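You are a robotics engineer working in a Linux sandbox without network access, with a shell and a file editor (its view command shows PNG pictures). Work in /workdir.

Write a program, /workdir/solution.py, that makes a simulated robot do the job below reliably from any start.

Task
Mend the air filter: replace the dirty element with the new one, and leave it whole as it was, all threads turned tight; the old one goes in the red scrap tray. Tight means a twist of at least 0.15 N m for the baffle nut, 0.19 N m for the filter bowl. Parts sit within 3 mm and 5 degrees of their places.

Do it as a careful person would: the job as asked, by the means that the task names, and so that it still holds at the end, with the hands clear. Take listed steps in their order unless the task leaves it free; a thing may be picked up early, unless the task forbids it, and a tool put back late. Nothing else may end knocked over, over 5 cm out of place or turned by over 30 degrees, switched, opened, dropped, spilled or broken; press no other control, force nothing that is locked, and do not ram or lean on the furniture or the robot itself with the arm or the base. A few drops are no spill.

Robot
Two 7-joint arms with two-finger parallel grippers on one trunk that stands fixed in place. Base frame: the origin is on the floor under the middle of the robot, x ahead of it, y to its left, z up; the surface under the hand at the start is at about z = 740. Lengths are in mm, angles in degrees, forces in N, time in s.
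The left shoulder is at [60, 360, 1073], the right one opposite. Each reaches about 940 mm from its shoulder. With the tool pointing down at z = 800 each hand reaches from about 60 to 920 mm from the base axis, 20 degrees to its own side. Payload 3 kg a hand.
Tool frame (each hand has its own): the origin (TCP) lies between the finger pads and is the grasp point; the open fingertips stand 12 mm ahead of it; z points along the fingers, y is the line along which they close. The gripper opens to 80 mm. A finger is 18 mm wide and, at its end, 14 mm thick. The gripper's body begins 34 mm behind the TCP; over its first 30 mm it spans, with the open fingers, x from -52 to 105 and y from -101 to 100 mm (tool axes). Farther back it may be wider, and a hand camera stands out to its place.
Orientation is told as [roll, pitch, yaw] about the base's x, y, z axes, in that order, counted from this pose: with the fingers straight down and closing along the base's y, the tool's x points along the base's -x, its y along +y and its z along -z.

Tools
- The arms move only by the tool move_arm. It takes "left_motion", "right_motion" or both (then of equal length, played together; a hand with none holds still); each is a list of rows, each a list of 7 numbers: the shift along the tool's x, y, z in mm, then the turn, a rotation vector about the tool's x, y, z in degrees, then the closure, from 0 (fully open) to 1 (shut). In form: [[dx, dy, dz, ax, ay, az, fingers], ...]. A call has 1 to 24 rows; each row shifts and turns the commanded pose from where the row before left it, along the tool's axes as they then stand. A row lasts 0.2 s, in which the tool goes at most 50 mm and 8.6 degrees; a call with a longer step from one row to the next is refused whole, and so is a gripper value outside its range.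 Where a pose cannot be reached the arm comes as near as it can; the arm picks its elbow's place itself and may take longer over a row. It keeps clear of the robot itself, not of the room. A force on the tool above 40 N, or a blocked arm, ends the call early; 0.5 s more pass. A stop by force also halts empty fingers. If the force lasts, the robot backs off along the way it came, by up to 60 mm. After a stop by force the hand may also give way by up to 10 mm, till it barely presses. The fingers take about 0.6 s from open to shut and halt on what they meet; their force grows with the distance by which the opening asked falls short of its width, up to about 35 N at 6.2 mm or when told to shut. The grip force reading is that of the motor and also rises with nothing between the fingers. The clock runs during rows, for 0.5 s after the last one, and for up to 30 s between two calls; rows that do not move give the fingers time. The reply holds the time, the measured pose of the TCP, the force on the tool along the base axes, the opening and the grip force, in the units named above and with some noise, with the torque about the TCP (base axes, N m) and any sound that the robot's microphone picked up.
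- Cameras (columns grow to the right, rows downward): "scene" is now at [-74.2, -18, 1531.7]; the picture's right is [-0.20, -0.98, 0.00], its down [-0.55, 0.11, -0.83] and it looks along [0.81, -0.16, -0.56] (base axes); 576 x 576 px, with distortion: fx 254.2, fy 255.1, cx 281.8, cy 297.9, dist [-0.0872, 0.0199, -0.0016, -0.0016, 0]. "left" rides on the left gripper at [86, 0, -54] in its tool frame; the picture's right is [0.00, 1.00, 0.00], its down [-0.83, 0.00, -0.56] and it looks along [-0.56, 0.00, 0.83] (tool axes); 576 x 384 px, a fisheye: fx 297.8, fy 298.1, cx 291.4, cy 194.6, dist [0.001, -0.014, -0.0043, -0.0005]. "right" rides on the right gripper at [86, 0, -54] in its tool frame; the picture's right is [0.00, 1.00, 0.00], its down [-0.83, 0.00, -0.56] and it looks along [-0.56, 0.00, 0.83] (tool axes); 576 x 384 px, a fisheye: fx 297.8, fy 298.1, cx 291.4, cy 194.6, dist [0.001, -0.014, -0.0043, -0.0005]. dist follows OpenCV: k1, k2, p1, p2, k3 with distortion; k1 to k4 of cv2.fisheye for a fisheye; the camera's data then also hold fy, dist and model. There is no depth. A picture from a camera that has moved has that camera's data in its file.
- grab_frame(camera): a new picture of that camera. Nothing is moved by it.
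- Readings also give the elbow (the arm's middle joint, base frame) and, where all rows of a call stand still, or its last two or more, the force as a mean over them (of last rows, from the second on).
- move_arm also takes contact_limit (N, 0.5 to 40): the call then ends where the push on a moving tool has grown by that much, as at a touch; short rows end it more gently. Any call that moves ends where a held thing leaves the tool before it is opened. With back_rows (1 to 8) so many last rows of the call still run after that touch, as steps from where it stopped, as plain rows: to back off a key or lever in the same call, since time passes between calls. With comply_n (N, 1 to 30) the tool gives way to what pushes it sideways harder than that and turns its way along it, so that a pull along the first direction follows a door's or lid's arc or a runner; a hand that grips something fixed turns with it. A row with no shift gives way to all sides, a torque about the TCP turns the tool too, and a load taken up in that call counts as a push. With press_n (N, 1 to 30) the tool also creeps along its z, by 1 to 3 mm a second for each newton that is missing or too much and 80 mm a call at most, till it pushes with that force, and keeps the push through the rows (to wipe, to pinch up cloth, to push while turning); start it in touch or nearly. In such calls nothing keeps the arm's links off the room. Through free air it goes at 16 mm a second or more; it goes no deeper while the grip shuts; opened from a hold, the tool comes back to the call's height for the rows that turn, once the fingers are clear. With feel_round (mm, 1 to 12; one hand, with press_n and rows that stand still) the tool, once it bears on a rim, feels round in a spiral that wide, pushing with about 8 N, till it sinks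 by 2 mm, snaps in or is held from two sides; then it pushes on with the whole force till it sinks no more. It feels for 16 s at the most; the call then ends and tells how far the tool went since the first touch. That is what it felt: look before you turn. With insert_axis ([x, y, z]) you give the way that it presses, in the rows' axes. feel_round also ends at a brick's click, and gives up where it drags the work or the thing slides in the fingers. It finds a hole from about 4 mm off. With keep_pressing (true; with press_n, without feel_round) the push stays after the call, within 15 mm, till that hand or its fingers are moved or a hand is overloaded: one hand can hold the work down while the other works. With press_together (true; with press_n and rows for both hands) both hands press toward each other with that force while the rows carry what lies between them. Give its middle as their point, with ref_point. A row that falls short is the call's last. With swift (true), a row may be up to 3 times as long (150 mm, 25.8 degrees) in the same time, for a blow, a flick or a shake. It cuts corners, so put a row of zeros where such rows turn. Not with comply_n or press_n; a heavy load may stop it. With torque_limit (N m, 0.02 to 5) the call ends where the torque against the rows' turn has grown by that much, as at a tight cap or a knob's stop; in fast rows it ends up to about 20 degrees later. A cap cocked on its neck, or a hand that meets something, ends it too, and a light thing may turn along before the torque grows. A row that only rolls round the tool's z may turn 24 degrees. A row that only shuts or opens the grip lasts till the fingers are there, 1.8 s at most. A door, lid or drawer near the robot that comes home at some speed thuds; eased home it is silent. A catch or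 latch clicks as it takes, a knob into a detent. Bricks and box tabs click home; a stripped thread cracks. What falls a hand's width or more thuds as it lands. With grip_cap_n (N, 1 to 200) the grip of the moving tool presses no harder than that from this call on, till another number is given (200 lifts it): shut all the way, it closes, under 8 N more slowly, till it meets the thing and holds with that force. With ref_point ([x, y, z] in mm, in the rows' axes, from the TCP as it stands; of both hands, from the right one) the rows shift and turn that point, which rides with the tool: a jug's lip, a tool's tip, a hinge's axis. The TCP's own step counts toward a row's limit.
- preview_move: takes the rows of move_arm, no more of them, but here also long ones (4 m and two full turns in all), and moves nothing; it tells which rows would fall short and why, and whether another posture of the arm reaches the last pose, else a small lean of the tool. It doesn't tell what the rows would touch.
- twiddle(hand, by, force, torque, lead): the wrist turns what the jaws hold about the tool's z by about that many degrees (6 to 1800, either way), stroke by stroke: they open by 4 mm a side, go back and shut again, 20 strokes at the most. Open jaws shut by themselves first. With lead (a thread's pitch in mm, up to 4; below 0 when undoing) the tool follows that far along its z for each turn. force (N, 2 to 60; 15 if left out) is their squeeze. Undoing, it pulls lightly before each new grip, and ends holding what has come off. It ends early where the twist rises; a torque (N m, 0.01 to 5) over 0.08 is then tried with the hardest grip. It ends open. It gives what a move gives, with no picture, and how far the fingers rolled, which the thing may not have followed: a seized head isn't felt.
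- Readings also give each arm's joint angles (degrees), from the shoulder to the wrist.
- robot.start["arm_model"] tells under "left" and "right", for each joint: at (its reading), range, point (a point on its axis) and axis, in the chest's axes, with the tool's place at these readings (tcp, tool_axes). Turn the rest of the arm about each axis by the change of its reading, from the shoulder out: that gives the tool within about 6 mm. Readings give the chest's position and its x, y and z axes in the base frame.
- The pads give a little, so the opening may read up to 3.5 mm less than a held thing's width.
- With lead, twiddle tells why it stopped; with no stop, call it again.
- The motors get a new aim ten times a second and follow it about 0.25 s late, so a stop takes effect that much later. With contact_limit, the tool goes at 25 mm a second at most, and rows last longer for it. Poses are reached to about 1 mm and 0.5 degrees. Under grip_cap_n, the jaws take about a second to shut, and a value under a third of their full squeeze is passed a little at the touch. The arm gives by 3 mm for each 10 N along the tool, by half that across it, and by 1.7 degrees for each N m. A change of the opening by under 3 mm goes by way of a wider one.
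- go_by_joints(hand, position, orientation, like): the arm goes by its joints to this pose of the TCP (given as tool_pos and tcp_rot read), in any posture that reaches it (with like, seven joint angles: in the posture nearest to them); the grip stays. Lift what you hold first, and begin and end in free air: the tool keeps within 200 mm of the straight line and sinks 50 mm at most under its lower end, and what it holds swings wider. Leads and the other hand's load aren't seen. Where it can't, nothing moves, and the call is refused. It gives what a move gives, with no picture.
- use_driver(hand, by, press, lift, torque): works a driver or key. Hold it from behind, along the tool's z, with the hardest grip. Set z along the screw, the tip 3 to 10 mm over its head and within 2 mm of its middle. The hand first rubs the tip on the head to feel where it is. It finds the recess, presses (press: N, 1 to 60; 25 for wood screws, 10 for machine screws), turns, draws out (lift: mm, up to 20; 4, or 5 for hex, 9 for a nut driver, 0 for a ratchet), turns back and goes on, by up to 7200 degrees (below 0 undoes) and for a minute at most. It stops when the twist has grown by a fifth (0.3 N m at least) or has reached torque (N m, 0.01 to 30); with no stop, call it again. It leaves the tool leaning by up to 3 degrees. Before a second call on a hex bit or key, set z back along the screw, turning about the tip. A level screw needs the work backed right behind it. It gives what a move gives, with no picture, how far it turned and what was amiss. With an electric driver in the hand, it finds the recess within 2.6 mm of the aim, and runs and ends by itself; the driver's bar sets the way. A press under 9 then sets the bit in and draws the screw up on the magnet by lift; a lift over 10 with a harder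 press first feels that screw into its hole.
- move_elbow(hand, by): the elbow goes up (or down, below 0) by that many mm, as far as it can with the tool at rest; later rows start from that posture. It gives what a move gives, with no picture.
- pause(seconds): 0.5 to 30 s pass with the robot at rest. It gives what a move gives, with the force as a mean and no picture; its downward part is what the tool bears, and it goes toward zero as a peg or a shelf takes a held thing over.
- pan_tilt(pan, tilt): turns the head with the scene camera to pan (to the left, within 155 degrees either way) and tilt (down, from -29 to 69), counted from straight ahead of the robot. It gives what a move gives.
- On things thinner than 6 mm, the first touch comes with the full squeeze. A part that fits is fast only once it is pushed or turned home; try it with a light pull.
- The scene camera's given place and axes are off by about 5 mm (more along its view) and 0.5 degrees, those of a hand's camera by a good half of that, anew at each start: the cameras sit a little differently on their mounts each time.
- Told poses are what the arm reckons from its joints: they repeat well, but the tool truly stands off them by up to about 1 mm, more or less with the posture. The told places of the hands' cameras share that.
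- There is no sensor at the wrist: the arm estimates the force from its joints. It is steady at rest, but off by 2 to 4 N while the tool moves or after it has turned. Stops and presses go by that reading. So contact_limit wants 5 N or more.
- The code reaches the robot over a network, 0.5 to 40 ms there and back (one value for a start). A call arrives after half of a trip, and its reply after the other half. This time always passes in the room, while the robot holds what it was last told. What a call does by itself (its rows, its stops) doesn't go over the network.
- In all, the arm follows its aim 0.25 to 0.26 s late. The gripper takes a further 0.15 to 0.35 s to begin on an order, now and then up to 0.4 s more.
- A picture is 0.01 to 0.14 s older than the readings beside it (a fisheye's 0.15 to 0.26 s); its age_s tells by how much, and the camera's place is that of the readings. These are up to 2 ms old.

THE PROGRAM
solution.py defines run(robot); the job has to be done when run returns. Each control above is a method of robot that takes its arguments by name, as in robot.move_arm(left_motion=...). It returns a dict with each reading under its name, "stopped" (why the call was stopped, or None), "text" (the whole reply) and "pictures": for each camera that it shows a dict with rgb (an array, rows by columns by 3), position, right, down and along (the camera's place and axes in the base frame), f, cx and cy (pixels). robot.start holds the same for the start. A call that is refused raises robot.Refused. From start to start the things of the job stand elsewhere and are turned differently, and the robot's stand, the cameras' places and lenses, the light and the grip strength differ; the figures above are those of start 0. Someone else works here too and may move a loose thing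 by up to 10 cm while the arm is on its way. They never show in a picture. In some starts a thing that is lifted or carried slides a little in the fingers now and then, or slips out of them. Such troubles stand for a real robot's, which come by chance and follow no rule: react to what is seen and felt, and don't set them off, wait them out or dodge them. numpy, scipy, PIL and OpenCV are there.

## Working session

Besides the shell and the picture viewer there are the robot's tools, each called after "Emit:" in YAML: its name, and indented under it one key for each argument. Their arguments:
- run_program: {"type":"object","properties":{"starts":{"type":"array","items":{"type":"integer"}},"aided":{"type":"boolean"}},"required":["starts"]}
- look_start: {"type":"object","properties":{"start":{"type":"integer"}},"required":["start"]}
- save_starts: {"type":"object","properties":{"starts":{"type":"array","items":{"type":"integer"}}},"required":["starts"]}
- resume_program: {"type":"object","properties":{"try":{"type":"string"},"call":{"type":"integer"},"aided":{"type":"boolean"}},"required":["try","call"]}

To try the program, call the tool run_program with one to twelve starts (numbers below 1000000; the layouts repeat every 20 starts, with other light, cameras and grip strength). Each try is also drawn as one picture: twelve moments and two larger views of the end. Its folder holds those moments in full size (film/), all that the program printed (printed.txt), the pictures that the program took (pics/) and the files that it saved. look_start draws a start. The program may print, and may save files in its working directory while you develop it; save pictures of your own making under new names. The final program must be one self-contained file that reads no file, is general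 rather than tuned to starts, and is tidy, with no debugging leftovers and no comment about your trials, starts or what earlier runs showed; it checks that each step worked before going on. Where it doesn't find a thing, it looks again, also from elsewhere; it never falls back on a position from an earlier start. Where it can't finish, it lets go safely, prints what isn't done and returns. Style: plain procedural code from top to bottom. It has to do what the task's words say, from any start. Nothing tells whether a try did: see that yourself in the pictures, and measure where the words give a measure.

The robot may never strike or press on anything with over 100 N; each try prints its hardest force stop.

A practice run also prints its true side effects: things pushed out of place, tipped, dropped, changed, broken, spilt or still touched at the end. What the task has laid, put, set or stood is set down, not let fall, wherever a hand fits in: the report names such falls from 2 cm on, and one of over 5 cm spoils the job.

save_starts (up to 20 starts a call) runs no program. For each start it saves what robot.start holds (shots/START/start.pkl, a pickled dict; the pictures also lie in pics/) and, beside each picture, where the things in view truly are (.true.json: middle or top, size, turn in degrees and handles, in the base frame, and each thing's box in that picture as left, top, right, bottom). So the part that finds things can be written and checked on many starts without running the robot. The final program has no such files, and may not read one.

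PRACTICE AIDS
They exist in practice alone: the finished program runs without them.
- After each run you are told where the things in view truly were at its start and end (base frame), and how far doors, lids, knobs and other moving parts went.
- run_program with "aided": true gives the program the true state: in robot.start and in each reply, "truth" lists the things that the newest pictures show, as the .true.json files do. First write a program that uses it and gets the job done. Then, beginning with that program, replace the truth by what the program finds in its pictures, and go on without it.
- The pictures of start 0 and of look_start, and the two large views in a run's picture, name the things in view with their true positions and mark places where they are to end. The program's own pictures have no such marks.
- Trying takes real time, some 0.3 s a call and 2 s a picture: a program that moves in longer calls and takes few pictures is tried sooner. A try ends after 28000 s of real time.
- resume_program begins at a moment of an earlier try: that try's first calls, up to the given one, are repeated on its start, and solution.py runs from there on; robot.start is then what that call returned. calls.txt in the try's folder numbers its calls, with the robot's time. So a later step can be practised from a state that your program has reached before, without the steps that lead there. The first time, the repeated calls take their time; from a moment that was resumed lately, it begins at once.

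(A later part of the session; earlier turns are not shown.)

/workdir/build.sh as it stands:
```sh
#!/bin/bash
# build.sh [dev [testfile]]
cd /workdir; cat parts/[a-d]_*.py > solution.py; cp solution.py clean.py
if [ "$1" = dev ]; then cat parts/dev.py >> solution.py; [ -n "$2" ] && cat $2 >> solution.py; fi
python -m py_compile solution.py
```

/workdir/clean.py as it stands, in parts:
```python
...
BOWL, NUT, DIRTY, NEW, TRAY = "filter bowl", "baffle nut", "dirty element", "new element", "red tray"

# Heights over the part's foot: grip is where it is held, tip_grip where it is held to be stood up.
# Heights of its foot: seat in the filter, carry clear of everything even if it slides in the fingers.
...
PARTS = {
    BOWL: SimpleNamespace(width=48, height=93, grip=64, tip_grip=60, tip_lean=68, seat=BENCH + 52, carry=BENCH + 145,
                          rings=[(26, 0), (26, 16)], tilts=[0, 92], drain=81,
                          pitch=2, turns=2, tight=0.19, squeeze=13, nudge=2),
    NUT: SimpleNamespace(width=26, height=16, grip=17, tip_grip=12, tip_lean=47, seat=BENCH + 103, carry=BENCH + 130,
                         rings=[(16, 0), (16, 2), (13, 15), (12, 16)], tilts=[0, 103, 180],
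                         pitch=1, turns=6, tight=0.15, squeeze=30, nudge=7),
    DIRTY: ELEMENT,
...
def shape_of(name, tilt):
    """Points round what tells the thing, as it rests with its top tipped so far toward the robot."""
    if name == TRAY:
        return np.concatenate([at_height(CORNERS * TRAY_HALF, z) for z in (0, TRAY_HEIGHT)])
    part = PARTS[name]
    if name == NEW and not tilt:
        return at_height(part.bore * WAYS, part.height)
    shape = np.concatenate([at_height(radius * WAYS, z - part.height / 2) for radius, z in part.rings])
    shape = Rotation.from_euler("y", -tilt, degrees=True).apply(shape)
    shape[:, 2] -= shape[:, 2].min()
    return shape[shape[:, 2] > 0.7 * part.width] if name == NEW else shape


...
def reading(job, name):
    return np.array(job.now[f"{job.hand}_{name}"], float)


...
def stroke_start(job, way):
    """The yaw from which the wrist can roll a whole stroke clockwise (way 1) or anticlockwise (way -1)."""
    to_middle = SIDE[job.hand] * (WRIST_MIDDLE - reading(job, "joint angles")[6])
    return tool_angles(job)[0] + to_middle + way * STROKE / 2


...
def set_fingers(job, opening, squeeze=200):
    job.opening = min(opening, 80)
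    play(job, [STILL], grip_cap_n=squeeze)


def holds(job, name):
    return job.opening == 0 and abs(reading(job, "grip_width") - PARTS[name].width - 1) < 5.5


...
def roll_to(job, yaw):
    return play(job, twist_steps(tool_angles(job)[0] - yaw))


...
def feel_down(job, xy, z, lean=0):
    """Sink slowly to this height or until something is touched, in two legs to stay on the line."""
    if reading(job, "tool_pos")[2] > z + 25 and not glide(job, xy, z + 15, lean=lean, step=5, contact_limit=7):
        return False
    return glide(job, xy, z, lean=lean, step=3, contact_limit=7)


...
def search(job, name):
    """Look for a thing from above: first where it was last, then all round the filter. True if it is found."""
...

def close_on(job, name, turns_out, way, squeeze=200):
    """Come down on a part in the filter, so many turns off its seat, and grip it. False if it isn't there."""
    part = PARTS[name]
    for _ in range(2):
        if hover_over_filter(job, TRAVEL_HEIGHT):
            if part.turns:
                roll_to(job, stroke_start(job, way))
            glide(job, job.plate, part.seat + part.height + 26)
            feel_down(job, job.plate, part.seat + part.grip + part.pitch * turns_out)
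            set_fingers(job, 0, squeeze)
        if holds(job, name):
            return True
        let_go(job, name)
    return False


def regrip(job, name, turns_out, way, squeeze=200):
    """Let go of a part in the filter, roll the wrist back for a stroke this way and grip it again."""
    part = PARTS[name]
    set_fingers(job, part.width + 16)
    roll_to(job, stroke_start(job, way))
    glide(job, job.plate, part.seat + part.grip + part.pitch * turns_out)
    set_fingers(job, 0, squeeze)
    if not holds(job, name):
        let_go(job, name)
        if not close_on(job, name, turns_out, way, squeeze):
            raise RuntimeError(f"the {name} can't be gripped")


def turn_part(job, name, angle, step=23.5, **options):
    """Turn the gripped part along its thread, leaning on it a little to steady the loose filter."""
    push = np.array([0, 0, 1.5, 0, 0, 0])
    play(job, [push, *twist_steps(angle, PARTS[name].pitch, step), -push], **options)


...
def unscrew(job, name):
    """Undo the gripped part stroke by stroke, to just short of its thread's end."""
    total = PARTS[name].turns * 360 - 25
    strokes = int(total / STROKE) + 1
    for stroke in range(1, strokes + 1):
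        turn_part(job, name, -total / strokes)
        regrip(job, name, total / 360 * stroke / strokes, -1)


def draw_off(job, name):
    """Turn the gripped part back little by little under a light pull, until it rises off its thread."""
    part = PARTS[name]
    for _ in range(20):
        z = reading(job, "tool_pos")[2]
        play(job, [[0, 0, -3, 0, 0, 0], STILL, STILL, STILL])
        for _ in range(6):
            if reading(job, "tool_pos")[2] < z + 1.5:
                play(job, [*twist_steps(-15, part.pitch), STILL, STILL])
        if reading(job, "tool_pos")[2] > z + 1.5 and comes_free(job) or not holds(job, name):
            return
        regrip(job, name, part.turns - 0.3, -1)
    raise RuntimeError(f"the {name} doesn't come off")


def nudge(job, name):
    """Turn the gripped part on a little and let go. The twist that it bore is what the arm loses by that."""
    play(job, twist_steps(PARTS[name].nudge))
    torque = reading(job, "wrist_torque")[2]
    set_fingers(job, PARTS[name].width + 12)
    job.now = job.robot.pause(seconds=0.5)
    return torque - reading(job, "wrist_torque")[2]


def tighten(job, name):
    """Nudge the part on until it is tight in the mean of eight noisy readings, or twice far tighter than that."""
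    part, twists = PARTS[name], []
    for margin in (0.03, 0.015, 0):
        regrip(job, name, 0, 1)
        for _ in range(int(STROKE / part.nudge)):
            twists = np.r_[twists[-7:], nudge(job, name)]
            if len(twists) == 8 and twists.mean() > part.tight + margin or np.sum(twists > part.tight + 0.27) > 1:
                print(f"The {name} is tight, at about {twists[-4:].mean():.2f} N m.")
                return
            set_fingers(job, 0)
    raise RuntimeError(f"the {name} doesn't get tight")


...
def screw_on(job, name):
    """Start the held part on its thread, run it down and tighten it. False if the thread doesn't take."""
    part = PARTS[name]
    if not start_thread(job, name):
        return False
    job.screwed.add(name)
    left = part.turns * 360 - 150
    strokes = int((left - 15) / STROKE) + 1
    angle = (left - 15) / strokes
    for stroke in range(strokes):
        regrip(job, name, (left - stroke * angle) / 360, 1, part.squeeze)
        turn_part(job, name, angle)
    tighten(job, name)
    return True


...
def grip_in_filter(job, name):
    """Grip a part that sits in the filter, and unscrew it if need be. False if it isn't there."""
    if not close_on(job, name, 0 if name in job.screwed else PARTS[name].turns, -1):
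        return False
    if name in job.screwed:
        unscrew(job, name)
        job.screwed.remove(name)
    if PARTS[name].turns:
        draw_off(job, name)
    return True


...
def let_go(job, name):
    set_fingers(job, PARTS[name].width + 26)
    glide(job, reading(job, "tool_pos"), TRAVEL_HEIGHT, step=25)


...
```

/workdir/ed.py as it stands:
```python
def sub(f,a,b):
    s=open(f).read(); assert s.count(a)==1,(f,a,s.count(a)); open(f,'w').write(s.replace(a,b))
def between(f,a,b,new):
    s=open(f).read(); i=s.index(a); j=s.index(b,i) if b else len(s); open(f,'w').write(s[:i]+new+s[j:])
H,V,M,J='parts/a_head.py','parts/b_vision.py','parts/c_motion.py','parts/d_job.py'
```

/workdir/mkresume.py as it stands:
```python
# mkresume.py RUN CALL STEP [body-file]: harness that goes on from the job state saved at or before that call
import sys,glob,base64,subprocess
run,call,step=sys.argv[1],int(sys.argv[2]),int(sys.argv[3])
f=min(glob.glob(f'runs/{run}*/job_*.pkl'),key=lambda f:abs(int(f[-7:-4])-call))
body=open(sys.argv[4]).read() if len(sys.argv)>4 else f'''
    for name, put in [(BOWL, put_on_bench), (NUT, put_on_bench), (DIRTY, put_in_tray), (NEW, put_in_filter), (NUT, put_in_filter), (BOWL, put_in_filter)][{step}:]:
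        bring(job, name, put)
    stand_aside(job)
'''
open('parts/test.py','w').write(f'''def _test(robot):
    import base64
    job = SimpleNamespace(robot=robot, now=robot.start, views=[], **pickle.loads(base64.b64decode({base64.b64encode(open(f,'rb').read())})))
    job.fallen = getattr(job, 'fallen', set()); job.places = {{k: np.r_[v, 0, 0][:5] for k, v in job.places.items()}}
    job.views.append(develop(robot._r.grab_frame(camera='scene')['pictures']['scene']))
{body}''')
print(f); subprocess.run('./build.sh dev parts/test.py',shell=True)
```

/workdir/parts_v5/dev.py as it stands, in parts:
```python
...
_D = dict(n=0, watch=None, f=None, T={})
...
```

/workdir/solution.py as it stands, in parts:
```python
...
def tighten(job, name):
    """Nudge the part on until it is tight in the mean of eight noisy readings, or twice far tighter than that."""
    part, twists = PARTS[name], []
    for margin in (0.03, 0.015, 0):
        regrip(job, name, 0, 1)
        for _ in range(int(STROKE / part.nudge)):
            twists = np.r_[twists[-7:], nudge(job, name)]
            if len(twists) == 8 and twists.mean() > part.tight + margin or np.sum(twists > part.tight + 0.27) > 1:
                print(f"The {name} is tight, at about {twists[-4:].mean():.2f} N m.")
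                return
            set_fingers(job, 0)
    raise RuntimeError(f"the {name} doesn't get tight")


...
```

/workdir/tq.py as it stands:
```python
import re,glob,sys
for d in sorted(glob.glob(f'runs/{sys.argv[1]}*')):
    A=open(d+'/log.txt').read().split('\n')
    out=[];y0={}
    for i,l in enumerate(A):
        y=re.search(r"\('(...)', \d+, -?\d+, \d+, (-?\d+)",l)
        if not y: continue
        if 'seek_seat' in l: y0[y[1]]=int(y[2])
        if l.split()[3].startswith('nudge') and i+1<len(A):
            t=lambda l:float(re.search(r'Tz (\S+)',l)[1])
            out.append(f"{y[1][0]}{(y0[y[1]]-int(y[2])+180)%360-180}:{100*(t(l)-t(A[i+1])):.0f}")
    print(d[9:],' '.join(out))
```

```bash
cd /workdir; for s in 052_start130 052_start135 039_start73; do grep 'unscrew\|set_fingers<close_on' runs/$s/log.txt | grep -v 'regrip' | sed -e 's/, /,/g' | awk '{print $1,$4,$5,$6,$10,$12,$(NF-1),$NF}' | cut -c1-150 | head -7; done; cat runs/002_start0/printed.txt runs/003_start0/printed.txt | grep -i 'twist\|roll\|crack' | cut -c1-220 | head; grep -l crack runs/*/log.txt runs/*/printed.txt
```

```text
37 set_fingers<close_on<grip_in_filter [603.1,-40.7,856.0] [-0.1,0.0,-59.0] 0.06 47.7 ('fil',603,-40,839,-90,0) (603,-40,-90)
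38 turn_part<unscrew<grip_in_filter [602.0,-40.2,857.1] [0.1,-0.1,172.9] -0.08 47.7 ('fil',603,-40,840,142,0) (603,-40,-90)
43 turn_part<unscrew<grip_in_filter [602.4,-40.4,858.4] [0.2,0.0,-169.0] -0.1 47.7 ('fil',603,-40,841,13,0) (603,-40,-90)
48 turn_part<unscrew<grip_in_filter [603.0,-40.2,860.4] [0.0,0.0,-166.8] -0.03 47.3 ('fil',603,-40,843,-115,0) (603,-40,-90)
71 set_fingers<close_on<grip_in_filter [602.9,-40.3,861.0] [0.2,0.3,-58.2] -0.02 25.5 ('baf',603,-40,851,-90,0) (603,-40,-90)
72 turn_part<unscrew<grip_in_filter [602.5,-40.3,861.5] [-0.3,0.3,-151.6] -0.03 25.4 ('baf',603,-40,852,176,0) (603,-40,-90)
77 turn_part<unscrew<grip_in_filter [603.1,-40.0,861.6] [0.1,0.1,-130.5] -0.16 25.4 ('baf',603,-40,852,83,0) (603,-40,-90)
37 set_fingers<close_on<grip_in_filter [603.1,-90.0,856.3] [0.0,-0.3,-65.2] 0.0 47.3 ('fil',603,-90,839,-90,0) (603,-90,-90)
38 turn_part<unscrew<grip_in_filter [603.4,-90.1,857.3] [0.0,-0.1,166.1] 0.11 47.3 ('fil',603,-90,840,141,0) (603,-90,-90)
43 turn_part<unscrew<grip_in_filter [603.7,-89.9,858.3] [-0.2,0.1,-175.6] 0.23 47.3 ('fil',603,-90,841,13,0) (603,-90,-90)
48 turn_part<unscrew<grip_in_filter [603.4,-90.1,859.7] [0.1,0.2,-173.3] 0.23 47.5 ('fil',603,-90,843,-115,0) (603,-90,-90)
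71 set_fingers<close_on<grip_in_filter [603.0,-90.4,860.3] [0.2,-0.4,-65.5] -0.24 25.3 ('baf',603,-90,851,-90,0) (603,-90,-90)
72 turn_part<unscrew<grip_in_filter [602.8,-90.1,860.9] [0.1,0.3,-158.3] -0.15 25.3 ('baf',603,-90,852,177,0) (603,-90,-90)
77 turn_part<unscrew<grip_in_filter [603.4,-89.5,861.7] [0.1,0.3,-136.8] -0.2 25.3 ('baf',603,-90,852,84,0) (603,-90,-90)
37 set_fingers<close_on<grip_in_filter [703.4,9.7,855.8] [0.2,0.3,-62.7] -0.08 47.6 ('fil',703,10,839,-90,0) (703,10,-90)
38 turn_part<unscrew<grip_in_filter [702.9,9.9,857.2] [0.2,-0.2,168.9] -0.27 47.6 ('fil',703,10,840,142,0) (703,10,-90)
43 turn_part<unscrew<grip_in_filter [702.6,9.8,858.5] [-0.1,0.0,-177.6] -0.4 47.6 ('fil',703,10,841,13,0) (703,10,-90)
48 turn_part<unscrew<grip_in_filter [703.6,9.7,859.8] [-0.1,0.2,-176.5] -0.22 47.6 ('fil',703,10,843,-115,0) (703,10,-90)
71 set_fingers<close_on<grip_in_filter [703.2,9.6,859.8] [0.0,0.5,-62.8] 0.02 25.7 ('baf',703,10,851,-90,0) (703,10,-90)
72 turn_part<unscrew<grip_in_filter [703.0,9.8,860.8] [-0.1,-0.1,-155.9] -0.1 25.7 ('baf',703,10,852,177,0) (703,10,-90)
77 turn_part<unscrew<grip_in_filter [703.4,10.0,861.7] [0.2,0.2,-141.1] -0.38 25.7 ('baf',703,10,852,84,0) (703,10,-90)
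tw t 23.2 [652.2, -39.0, 860.2] [-0.2, 0.1, 180.0] F [-2.8, 0.2, 2.9] T [0.1, -0.27, 0.19] w 71.6 0.0 j7 -131.4 stop None ['fingers rolled: -180.0', 'strokes: 2']
tw t 43.0 [652.7, -38.9, 861.5] [-0.3, 0.0, -119.8] F [-3.1, 3.2, 2.3] T [-0.19, -0.3, 0.2] w 71.6 0.0 j7 -188.0 stop None ['fingers rolled: -180.0', 'strokes: 2']
tw t 73.2 [653.2, -38.6, 862.4] [0.2, -0.3, -119.8] F [-3.1, 1.9, 1.9] T [-0.12, -0.51, 0.18] w 71.6 0.1 j7 -188.3 stop None ['fingers rolled: -180.0', 'strokes: 3']
tw t 104.2 [652.9, -39.0, 863.7] [0.2, -0.1, -119.5] F [-1.7, 1.8, 1.9] T [0.1, -0.41, 0.34] w 71.6 0.0 j7 -189.1 stop None ['fingers rolled: -180.0', 'strokes: 3']
tw t 126.9 [652.5, -38.8, 863.6] [0.0, 0.3, 74.2] F [-0.6, -0.4, 1.0] T [0.23, -0.19, 0.12] w 72.2 0.2 j7 -37.3 stop the twist at the wrist rose to the torque asked for ['fingers rolled: -2.0', 'strokes: 2', 'stopped: th
tw t 140.2 [652.1, -38.3, 863.4] [0.1, 0.4, 83.8] F [-1.4, 0.5, 2.2] T [-0.03, -0.25, 0.23] w 71.2 0.1 j7 -45.9 stop the twist at the wrist rose to the torque asked for ['fingers rolled: -2.0', 'strokes: 2', 'stopped: th
tw t 153.5 [651.8, -38.6, 863.2] [0.0, 0.6, 100.1] F [-2.3, 1.8, 0.9] T [0.01, -0.32, 0.25] w 71.4 0.0 j7 -60.5 stop the twist at the wrist rose to the torque asked for ['fingers rolled: -17.0', 'strokes: 2', 'stopped: t
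tw t 166.3 [651.1, -37.9, 862.9] [0.0, 0.8, 112.3] F [-2.2, 0.7, 4.5] T [0.27, -0.28, 0.31] w 71.4 0.1 j7 -71.3 stop the twist at the wrist rose to the torque asked for ['fingers rolled: -8.0', 'strokes: 2', 'stopped: th
```

```bash
cd /workdir; PYTHONPATH=. python - <<'E'
from ed import *
sub(J,'''def close_on(job, name, turns_out, way, squeeze=200):
    """Come down on a part in the filter, so many turns off its seat, and grip it. False if it isn't there."""
''','''def thread_height(name, turns_out):
    """The TCP's height for holding a part in the filter, so many turns off its seat."""
    return PARTS[name].seat + PARTS[name].grip + PARTS[name].pitch * turns_out


def close_on(job, name, z, way, squeeze=200):
    """Come down on a part in the filter and grip it at this height, for a stroke this way. False if it isn't there."""
''')
sub(J,'feel_down(job, job.plate, part.seat + part.grip + part.pitch * turns_out)','feel_down(job, job.plate, z)')
between(J,'def regrip','def turn_part','''def regrip(job, name, z, way, squeeze=200):
    """Let go of a part in the filter, roll the wrist back for a stroke this way and grip it again at this height."""
    set_fingers(job, PARTS[name].width + 18)
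    roll_to(job, stroke_start(job, way))
    feel_down(job, job.plate, z)
    set_fingers(job, 0, squeeze)
    if not holds(job, name):
        let_go(job, name)
        if not close_on(job, name, z, way, squeeze):
            raise RuntimeError(f"the {name} can't be gripped")


''')
sub(J,'regrip(job, name, total / 360 * stroke / strokes, -1)','regrip(job, name, thread_height(name, total / 360 * stroke / strokes), -1)')
sub(J,'regrip(job, name, part.turns - 0.3, -1)','regrip(job, name, thread_height(name, part.turns - 0.3), -1)')
sub(J,'regrip(job, name, 0, 1)','regrip(job, name, part.seat + part.tight_grip, 1)')
sub(J,'regrip(job, name, (left - stroke * angle) / 360, 1, part.squeeze)','regrip(job, name, thread_height(name, (left - stroke * angle) / 360), 1, part.squeeze)')
sub(J,'close_on(job, name, 0 if name in job.screwed else PARTS[name].turns, -1)','close_on(job, name, thread_height(name, 0 if name in job.screwed else PARTS[name].turns), -1)')
sub(J,'''    part = PARTS[name]
    z = part.seat + part.grip + part.pitch * part.turns
''','''    z = thread_height(name, PARTS[name].turns)
''')
sub(J,'set_fingers(job, PARTS[name].width + 12)','set_fingers(job, PARTS[name].width + 14)')
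sub(H,"# Heights over the part's foot: grip is where it is held, tip_grip where it is held to be stood up.","# Heights over the part's foot: it is carried by grip, stood up by tip_grip and tightened by tight_grip,\n# which for the nut is its flange, where the fingers have most leverage.")
sub(H,'pitch=2, turns=2, tight=0.19, squeeze=13, nudge=2','pitch=2, turns=2, squeeze=13, nudge=2, tight=0.19, tight_grip=64')
sub(H,'pitch=1, turns=6, tight=0.15, squeeze=30, nudge=7','pitch=1, turns=6, squeeze=30, nudge=3, tight=0.15, tight_grip=6')
E
cat > body.txt <<'E'
    name = NUT; part = PARTS[NUT]
    def series(n):
        out = []
        for _ in range(n):
            set_fingers(job, 0); w, f = reading(job, 'grip_width'), reading(job, 'finger_force')
            t = nudge(job, name); out.append(f"{int(_D['T'][NUT]['yaw'])}:{int(100 * t)}")
        print(w, f, *out, _D['T']['filter head']['centre'], _D['T']['filter head']['yaw'])
    tighten(job, name); print(_D['T'][NUT]['yaw'])
    series(10); series(10)
    let_go(job, name)
E
grep -m1 'regrip<tighten' runs/052_start135/log.txt | cut -c1-30; python mkresume.py 052_start135 222 4 body.txt
```

```text
223 354.4 r set_fingers<regrip
runs/052_start135/job_222.pkl
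```

Emit:
resume_program:
  try: "052_start135"
  call: 222
  aided: true

```text
start 135: the program ran to its end; ended at 491 s after 134 calls; force stops 0; side effects: none; picture: runs/054_start135/film.png
truly, at the start (base frame, mm): new element middle [523.0, 26.0, 758.0], turned 82.0 degrees; baffle nut middle [603.0, -90.0, 851.0], turned -90.0 degrees; filter bowl middle [603.0, -90.0, 839.0], turned -90.0 degrees; dirty element middle [603.0, -90.0, 825.0], turned -90.0 degrees; red scrap tray top [583.0, -372.0, 745.0], turned -78.0 degrees; white spares tray middle [580.0, 192.0, 747.0], turned -77.0 degrees; filter head middle [603.0, -90.0, 795.0], turned -90.0 degrees; red scrap tray middle [583.0, -372.0, 752.0], turned -78.0 degrees; leaflet middle [844.0, -109.0, 873.0], turned -89.0 degrees; orange t-shirt middle [602.0, 441.0, 780.0], its own corners (two of the hem, then the upper outer ends) [[646.0, 382.0, 745.0], [598.0, 418.0, 745.0], [608.0, 540.0, 745.0], [685.0, 403.0, 745.0]], the middle of its top edge [595.0, 466.0, 801.0], 17% lying open; blue t-shirt middle [602.0, -619.0, 780.0], its own corners (two of the hem, then the upper outer ends) [[647.0, -678.0, 745.0], [599.0, -642.0, 745.0], [609.0, -520.0, 745.0], [685.0, -657.0, 745.0]], the middle of its top edge [595.0, -594.0, 801.0], 17% lying open
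truly, at the end (base frame, mm): new element middle [603.0, -90.0, 825.0], turned 102.0 degrees; baffle nut middle [603.0, -90.0, 851.0], turned 54.0 degrees; filter bowl middle [444.0, -130.0, 786.0], turned -70.0 degrees; dirty element middle [583.0, -373.0, 763.0], turned -140.0 degrees; red scrap tray top [583.0, -372.0, 745.0], turned -78.0 degrees; filter head middle [603.0, -90.0, 795.0], turned -90.0 degrees; leaflet middle [844.0, -109.0, 873.0], turned -89.0 degrees; orange t-shirt middle [602.0, 441.0, 780.0], its own corners (two of the hem, then the upper outer ends) [[646.0, 382.0, 745.0], [598.0, 418.0, 745.0], [608.0, 540.0, 745.0], [685.0, 403.0, 745.0]], the middle of its top edge [595.0, 466.0, 801.0], 17% lying open; red scrap tray middle [583.0, -372.0, 752.0], turned -78.0 degrees; white spares tray middle [580.0, 192.0, 747.0], turned -77.0 degrees; shirt basket middle [600.0, 445.0, 765.0], turned -90.0 degrees
The baffle nut is tight, at about 0.26 N m.
65.0
30.8 35.8 63:32 61:53 60:42 59:40 59:36 59:34 58:49 57:53 56:40 56:45 [603.0, -89.0, 795.0] -90.0
30.6 36.2 55:37 55:43 55:44 55:48 55:35 55:44 55:45 55:42 55:28 54:48 [603.0, -90.0, 795.0] -90.0
```

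```bash
cd /workdir; grep -h 'heard\|stopped' runs/054*/log.txt | cut -c1-250 | head -5; python - <<'E'
import re,glob
A=open(glob.glob('/workdir/runs/054*/log.txt')[0]).read().split('\n')
t=lambda l:float(re.search(r'Tz (\S+)',l)[1])
print(*[re.search(r"\('(...)', \d+, -?\d+, \d+, (-?\d+)",l)[2]+':%.0f'%(100*(t(l)-t(A[i+1]))) for i,l in enumerate(A) if ' nudge<tighten' in l])
E
```

```text
95:17 92:0 89:6 86:-3 83:11 81:19 78:10 75:25 73:9 70:36 68:30 65:29
```

```bash
cd /workdir; ./build.sh dev; awk 'length>120' clean.py; python -m pyflakes clean.py 2>&1 | head -3
```

```text
python3.13: No module named pyflakes
```

Emit:
run_program:
  starts: [130,73,48,133,126]
  aided: true

```text
start 130: the program ran to its end; ended at 552 s after 364 calls; force stops 0; side effects: none; picture: runs/055_start130/film.png
truly, at the start (base frame, mm): new element middle [448.0, 116.0, 758.0], turned -115.0 degrees; baffle nut middle [603.0, -40.0, 851.0], turned -90.0 degrees; filter bowl middle [603.0, -40.0, 839.0], turned -90.0 degrees; dirty element middle [603.0, -40.0, 825.0], turned -90.0 degrees; red scrap tray top [579.0, -244.0, 745.0], turned -81.0 degrees; white spares tray middle [631.0, 219.0, 747.0], turned -86.0 degrees; red scrap tray middle [579.0, -244.0, 752.0], turned -81.0 degrees; orange t-shirt middle [602.0, 491.0, 780.0], its own corners (two of the hem, then the upper outer ends) [[646.0, 432.0, 745.0], [598.0, 468.0, 745.0], [609.0, 590.0, 745.0], [685.0, 452.0, 745.0]], the middle of its top edge [595.0, 516.0, 801.0], 17% lying open; shirt basket middle [600.0, 495.0, 765.0], turned -90.0 degrees; filter head middle [603.0, -40.0, 795.0], turned -90.0 degrees; blue t-shirt middle [602.0, -569.0, 780.0], its own corners (two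 of the hem, then the upper outer ends) [[646.0, -628.0, 745.0], [598.0, -592.0, 745.0], [609.0, -470.0, 745.0], [685.0, -608.0, 745.0]], the middle of its top edge [595.0, -544.0, 801.0], 17% lying open; shirt basket middle [600.0, -565.0, 765.0], turned -90.0 degrees; leaflet middle [841.0, -99.0, 873.0], turned -85.0 degrees
truly, at the end (base frame, mm): new element middle [603.0, -40.0, 825.0], turned -104.0 degrees; baffle nut middle [603.0, -40.0, 851.0], turned 71.0 degrees; filter bowl middle [603.0, -40.0, 839.0], turned 87.0 degrees; dirty element middle [579.0, -245.0, 763.0], turned -90.0 degrees; red scrap tray top [579.0, -244.0, 745.0], turned -81.0 degrees; orange t-shirt middle [602.0, 491.0, 780.0], its own corners (two of the hem, then the upper outer ends) [[646.0, 432.0, 745.0], [598.0, 468.0, 745.0], [609.0, 590.0, 745.0], [685.0, 452.0, 745.0]], the middle of its top edge [595.0, 516.0, 801.0], 17% lying open; blue t-shirt middle [602.0, -569.0, 780.0], its own corners (two of the hem, then the upper outer ends) [[646.0, -628.0, 745.0], [598.0, -592.0, 745.0], [609.0, -470.0, 745.0], [685.0, -608.0, 745.0]], the middle of its top edge [595.0, -544.0, 801.0], 17% lying open; shirt basket middle [600.0, 495.0, 765.0], turned -90.0 degrees; shirt basket middle [600.0, -565.0, 765.0], turned -90.0 degrees; red scrap tray middle [579.0, -244.0, 752.0], turned -81.0 degrees
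The baffle nut is tight, at about 0.23 N m.
The filter bowl is tight, at about 0.31 N m.
The air filter is mended.

start 73: the program ran to its end; ended at 549 s after 369 calls; force stops 0; side effects: none; picture: runs/055_start73/film.png
truly, at the start (base frame, mm): new element middle [490.0, 168.0, 758.0], turned -96.0 degrees; baffle nut middle [703.0, 10.0, 851.0], turned -90.0 degrees; filter bowl middle [703.0, 10.0, 839.0], turned -90.0 degrees; dirty element middle [703.0, 10.0, 825.0], turned -90.0 degrees; red scrap tray top [683.0, -213.0, 745.0], turned -64.0 degrees; white spares tray middle [752.0, 270.0, 747.0], turned -107.0 degrees; filter head middle [703.0, 10.0, 795.0], turned -90.0 degrees; red scrap tray middle [683.0, -213.0, 752.0], turned -64.0 degrees; orange t-shirt middle [701.0, 542.0, 780.0], its own corners (two of the hem, then the upper outer ends) [[746.0, 482.0, 745.0], [698.0, 518.0, 745.0], [708.0, 640.0, 745.0], [785.0, 503.0, 745.0]], the middle of its top edge [695.0, 566.0, 801.0], 17% lying open; shirt basket middle [700.0, 545.0, 765.0], turned -90.0 degrees; leaflet middle [912.0, -37.0, 873.0], turned -93.0 degrees
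truly, at the end (base frame, mm): new element middle [702.0, 10.0, 825.0], turned -97.0 degrees; baffle nut middle [703.0, 10.0, 851.0], turned 79.0 degrees; filter bowl middle [703.0, 10.0, 839.0], turned 94.0 degrees; dirty element middle [682.0, -216.0, 763.0], turned -82.0 degrees; red scrap tray top [683.0, -213.0, 745.0], turned -64.0 degrees; blue t-shirt middle [702.0, -518.0, 780.0], its own corners (two of the hem, then the upper outer ends) [[747.0, -578.0, 745.0], [698.0, -542.0, 745.0], [709.0, -420.0, 745.0], [785.0, -557.0, 745.0]], the middle of its top edge [695.0, -494.0, 801.0], 17% lying open; orange t-shirt middle [701.0, 542.0, 780.0], its own corners (two of the hem, then the upper outer ends) [[746.0, 482.0, 745.0], [698.0, 518.0, 745.0], [708.0, 640.0, 745.0], [785.0, 503.0, 745.0]], the middle of its top edge [695.0, 566.0, 801.0], 17% lying open; shirt basket middle [700.0, -515.0, 765.0], turned -90.0 degrees; shirt basket middle [700.0, 545.0, 765.0], turned -90.0 degrees
Looking where the dirty element has got to.
Looking where the dirty element has got to.
The baffle nut is tight, at about 0.29 N m.
The filter bowl is tight, at about 0.32 N m.
The air filter is mended.

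start 48: the program ran to its end; ended at 548 s after 377 calls; force stops 0; side effects: none; picture: runs/055_start48/film.png
truly, at the start (base frame, mm): new element middle [699.0, 128.0, 758.0], turned 136.0 degrees; baffle nut middle [703.0, 10.0, 851.0], turned -90.0 degrees; filter bowl middle [703.0, 10.0, 839.0], turned -90.0 degrees; dirty element middle [703.0, 10.0, 825.0], turned -90.0 degrees; red scrap tray top [722.0, -262.0, 745.0], turned -72.0 degrees; red scrap tray middle [722.0, -262.0, 752.0], turned -72.0 degrees; white spares tray middle [678.0, 273.0, 747.0], turned -79.0 degrees; filter head middle [703.0, 10.0, 795.0], turned -90.0 degrees; blue t-shirt middle [702.0, -518.0, 780.0], its own corners (two of the hem, then the upper outer ends) [[747.0, -578.0, 745.0], [698.0, -542.0, 745.0], [709.0, -420.0, 745.0], [785.0, -557.0, 745.0]], the middle of its top edge [695.0, -494.0, 801.0], 17% lying open; shirt basket middle [700.0, -515.0, 765.0], turned -90.0 degrees
truly, at the end (base frame, mm): new element middle [704.0, 11.0, 825.0], turned -154.0 degrees; baffle nut middle [703.0, 10.0, 851.0], turned -84.0 degrees; filter bowl middle [703.0, 10.0, 839.0], turned -59.0 degrees; dirty element middle [722.0, -262.0, 763.0], turned -90.0 degrees; red scrap tray top [722.0, -262.0, 745.0], turned -72.0 degrees; orange t-shirt middle [701.0, 542.0, 780.0], its own corners (two of the hem, then the upper outer ends) [[746.0, 482.0, 745.0], [698.0, 518.0, 745.0], [708.0, 640.0, 745.0], [785.0, 503.0, 745.0]], the middle of its top edge [695.0, 566.0, 801.0], 17% lying open; blue t-shirt middle [702.0, -518.0, 780.0], its own corners (two of the hem, then the upper outer ends) [[747.0, -578.0, 745.0], [698.0, -542.0, 745.0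], [709.0, -420.0, 745.0], [785.0, -557.0, 745.0]], the middle of its top edge [695.0, -494.0, 801.0], 17% lying open; shirt basket middle [700.0, -515.0, 765.0], turned -90.0 degrees; shirt basket middle [700.0, 545.0, 765.0], turned -90.0 degrees
The baffle nut is tight, at about 0.25 N m.
The filter bowl is tight, at about 0.30 N m.
The air filter is mended.

start 133: the program ran to its end; ended at 538 s after 353 calls; force stops 0; side effects: none; picture: runs/055_start133/film.png
truly, at the start (base frame, mm): new element middle [490.0, 167.0, 758.0], turned -96.0 degrees; baffle nut middle [703.0, 10.0, 851.0], turned -90.0 degrees; filter bowl middle [703.0, 10.0, 839.0], turned -90.0 degrees; dirty element middle [703.0, 10.0, 825.0], turned -90.0 degrees; red scrap tray top [683.0, -213.0, 745.0], turned -64.0 degrees; red scrap tray middle [683.0, -213.0, 752.0], turned -64.0 degrees; white spares tray middle [752.0, 270.0, 747.0], turned -107.0 degrees; filter head middle [703.0, 10.0, 795.0], turned -90.0 degrees
truly, at the end (base frame, mm): new element middle [702.0, 10.0, 825.0], turned -97.0 degrees; baffle nut middle [702.0, 10.0, 851.0], turned 74.0 degrees; filter bowl middle [702.0, 10.0, 839.0], turned 94.0 degrees; dirty element middle [683.0, -213.0, 763.0], turned -90.0 degrees; red scrap tray top [683.0, -213.0, 745.0], turned -64.0 degrees; blue t-shirt middle [702.0, -519.0, 780.0], its own corners (two of the hem, then the upper outer ends) [[746.0, -578.0, 745.0], [698.0, -542.0, 745.0], [709.0, -420.0, 745.0], [785.0, -558.0, 745.0]], the middle of its top edge [695.0, -494.0, 801.0], 17% lying open; orange t-shirt middle [702.0, 541.0, 780.0], its own corners (two of the hem, then the upper outer ends) [[746.0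, 482.0, 745.0], [698.0, 518.0, 745.0], [709.0, 640.0, 745.0], [785.0, 502.0, 745.0]], the middle of its top edge [695.0, 566.0, 801.0], 17% lying open; shirt basket middle [700.0, -515.0, 765.0], turned -90.0 degrees; shirt basket middle [700.0, 545.0, 765.0], turned -90.0 degrees
The baffle nut is tight, at about 0.26 N m.
The filter bowl is tight, at about 0.31 N m.
The air filter is mended.

start 126: the program ran to its end; ended at 557 s after 379 calls; force stops 0; side effects: none; picture: runs/055_start126/film.png
truly, at the start (base frame, mm): new element middle [517.0, 157.0, 758.0], turned 9.0 degrees; baffle nut middle [603.0, 60.0, 851.0], turned -90.0 degrees; filter bowl middle [603.0, 60.0, 839.0], turned -90.0 degrees; dirty element middle [603.0, 60.0, 825.0], turned -90.0 degrees; red scrap tray top [570.0, -193.0, 745.0], turned -89.0 degrees; white spares tray middle [622.0, 321.0, 747.0], turned -90.0 degrees; red scrap tray middle [570.0, -193.0, 752.0], turned -89.0 degrees; filter head middle [603.0, 60.0, 795.0], turned -90.0 degrees; leaflet middle [818.0, 118.0, 873.0], turned -93.0 degrees
truly, at the end (base frame, mm): new element middle [603.0, 60.0, 825.0], turned 29.0 degrees; baffle nut middle [603.0, 60.0, 851.0], turned 89.0 degrees; filter bowl middle [603.0, 60.0, 839.0], turned 139.0 degrees; dirty element middle [570.0, -193.0, 763.0], turned -90.0 degrees; red scrap tray top [570.0, -193.0, 745.0], turned -89.0 degrees; blue t-shirt middle [602.0, -469.0, 780.0], its own corners (two of the hem, then the upper outer ends) [[646.0, -528.0, 745.0], [598.0, -492.0, 745.0], [609.0, -370.0, 745.0], [685.0, -508.0, 745.0]], the middle of its top edge [595.0, -444.0, 801.0], 17% lying open; orange t-shirt middle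 [602.0, 591.0, 780.0], its own corners (two of the hem, then the upper outer ends) [[646.0, 532.0, 745.0], [598.0, 568.0, 745.0], [609.0, 690.0, 745.0], [685.0, 552.0, 745.0]], the middle of its top edge [595.0, 616.0, 801.0], 17% lying open; shirt basket middle [600.0, -465.0, 765.0], turned -90.0 degrees; shirt basket middle [600.0, 595.0, 765.0], turned -90.0 degrees; white spares tray middle [622.0, 321.0, 747.0], turned -90.0 degrees; red scrap tray middle [570.0, -193.0, 752.0], turned -89.0 degrees
Looking where the filter bowl has got to.
The baffle nut is tight, at about 0.24 N m.
The filter bowl is tight, at about 0.37 N m.
The air filter is mended.
```

```bash
cd /workdir; python ev.py 055 | cut -c1-420; python tq.py 055 | cut -c1-260
```

```text
== runs/055_start126
1:head [603, 60, -90] glide<travel<stand | 5:+++++search | 44:HAND l | 64:SLIP lift fil 603,60,843,-87,0 | 165:+search | 204:feel baf [-0.2, 0.0, 0.0] | 295:MOVED filbo [444,1,786][396,-47,786] | 303:+++search
== runs/055_start130
1:head [603, -40, -90] glide<travel<stand | 4:+++search | 37:HAND r | 141:+search | 147:MOVED newel [448,116,758][502,91,758] | 155:+search | 174:feel new [-1.4, -0.3, -32.4] | 360:+search
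== runs/055_start133
1:head [703, 10, -90] glide<travel<stand | 4:+++search | 37:HAND r | 141:+++search
== runs/055_start48
1:head [703, 10, -90] glide<travel<stand | 4:+++search | 37:HAND r | 141:+search | 170:HAND l | 176:feel new [-1.2, 1.0, -31.9] | 373:+search
== runs/055_start73
1:head [703, 10, -90] glide<travel<stand | 4:+++search | 37:HAND r | 129:SLIP lift dir 703,10,825,-89,0 | 134:+search | 149:SLIP travel<set_down dir 682,-216,763,-82,0 | 154:+search | 173:feel new [-1.5, -0.3, -31.8] | 194:feel baf [1.3, -1.2, -2.4] | 365:+search
start126 b-10:8 b-7:12 b-4:1 b-1:25 b2:25 b5:31 b8:7 b10:12 b13:34 b15:51 f-13:12 f-12:26 f-10:26 f-9:38 f-8:34 f-6:31 f-5:30 f-4:46
start130 b-12:1 b-9:2 b-6:12 b-3:-1 b-1:4 b2:17 b5:14 b7:18 b9:15 b11:23 b12:31 b14:22 f-13:26 f-11:27 f-10:32 f-9:31 f-7:27 f-6:31 f-4:35 f-3:30
start133 b-12:4 b-10:10 b-6:-1 b-4:13 b-1:4 b2:5 b5:18 b8:14 b11:17 b13:23 b15:27 b16:32 b18:25 f-13:15 f-11:25 f-10:36 f-9:24 f-7:33 f-6:25 f-4:33 f-3:32
start48 b-14:2 b-12:-5 b-9:5 b-6:1 b-3:21 b0:7 b3:14 b6:15 b9:12 b11:21 b14:14 b16:19 b18:30 b18:27 b19:38 f-14:14 f-12:28 f-10:10 f-9:26 f-8:33 f-6:32 f-5:33 f-4:31
start73 b-12:-4 b-9:-4 b-6:7 b-3:3 b0:7 b3:13 b6:7 b9:17 b11:11 b12:28 b14:21 b16:33 b17:32 f-14:23 f-12:30 f-11:28 f-9:25 f-8:32 f-6:31 f-5:40 f-4:28
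```

```bash
cd /workdir; PYTHONPATH=. python - <<'E'
from ed import *
sub(J,'for margin in (0.03, 0.015, 0):','for margin in (0.05, 0.025, 0):')
E
./build.sh; awk 'length>120' solution.py; wc -l solution.py; python - <<'E'
import ast,re
s=open('/workdir/solution.py').read(); t=ast.parse(s)
loads={n.id for n in ast.walk(t) if isinstance(n,ast.Name) and isinstance(n.ctx,ast.Load)}
for n in t.body:
    if isinstance(n,ast.FunctionDef):
        if n.name not in loads: print('unused fn',n.name)
        L={x.id for x in ast.walk(n) if isinstance(x,ast.Name) and isinstance(x.ctx,ast.Load)}
        S={x.id for x in ast.walk(n) if isinstance(x,ast.Name) and isinstance(x.ctx,ast.Store)}|{a.arg for a in n.args.args}
        if S-L-{'_'}: print(n.name,'unused',S-L-{'_'})
        import builtins
        G={x.id for m in t.body if isinstance(m,ast.Assign) for x in ast.walk(m) if isinstance(x,ast.Name)}|{m.name for m in t.body if isinstance(m,ast.FunctionDef)}|{(a.asname or a.name) for m in t.body if isinstance(m,(ast.Import,ast.ImportFrom)) for a in m.names}
        A={a.arg for x in ast.walk(n) if isinstance(x,ast.arguments) for a in x.args+([x.kwarg] if x.kwarg else [])}
        if L-S-G-A-set(dir(builtins)): print(n.name,'undefined',L-S-G-A-set(dir(builtins)))
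    if isinstance(n,ast.Assign):
        for x in ast.walk(n.targets[0]):
            if isinstance(x,ast.Name) and x.id not in loads: print('unused',x.id)
print([w for w in ('truth','open(','pickle','start ','run ') if w in s])
E
cp solution.py solution_056.py
```

```text
947 solution.py
reaches undefined {'points'}
use_hand undefined {'points'}
unused fn run
run undefined {'reason'}
['start ', 'run ']
```

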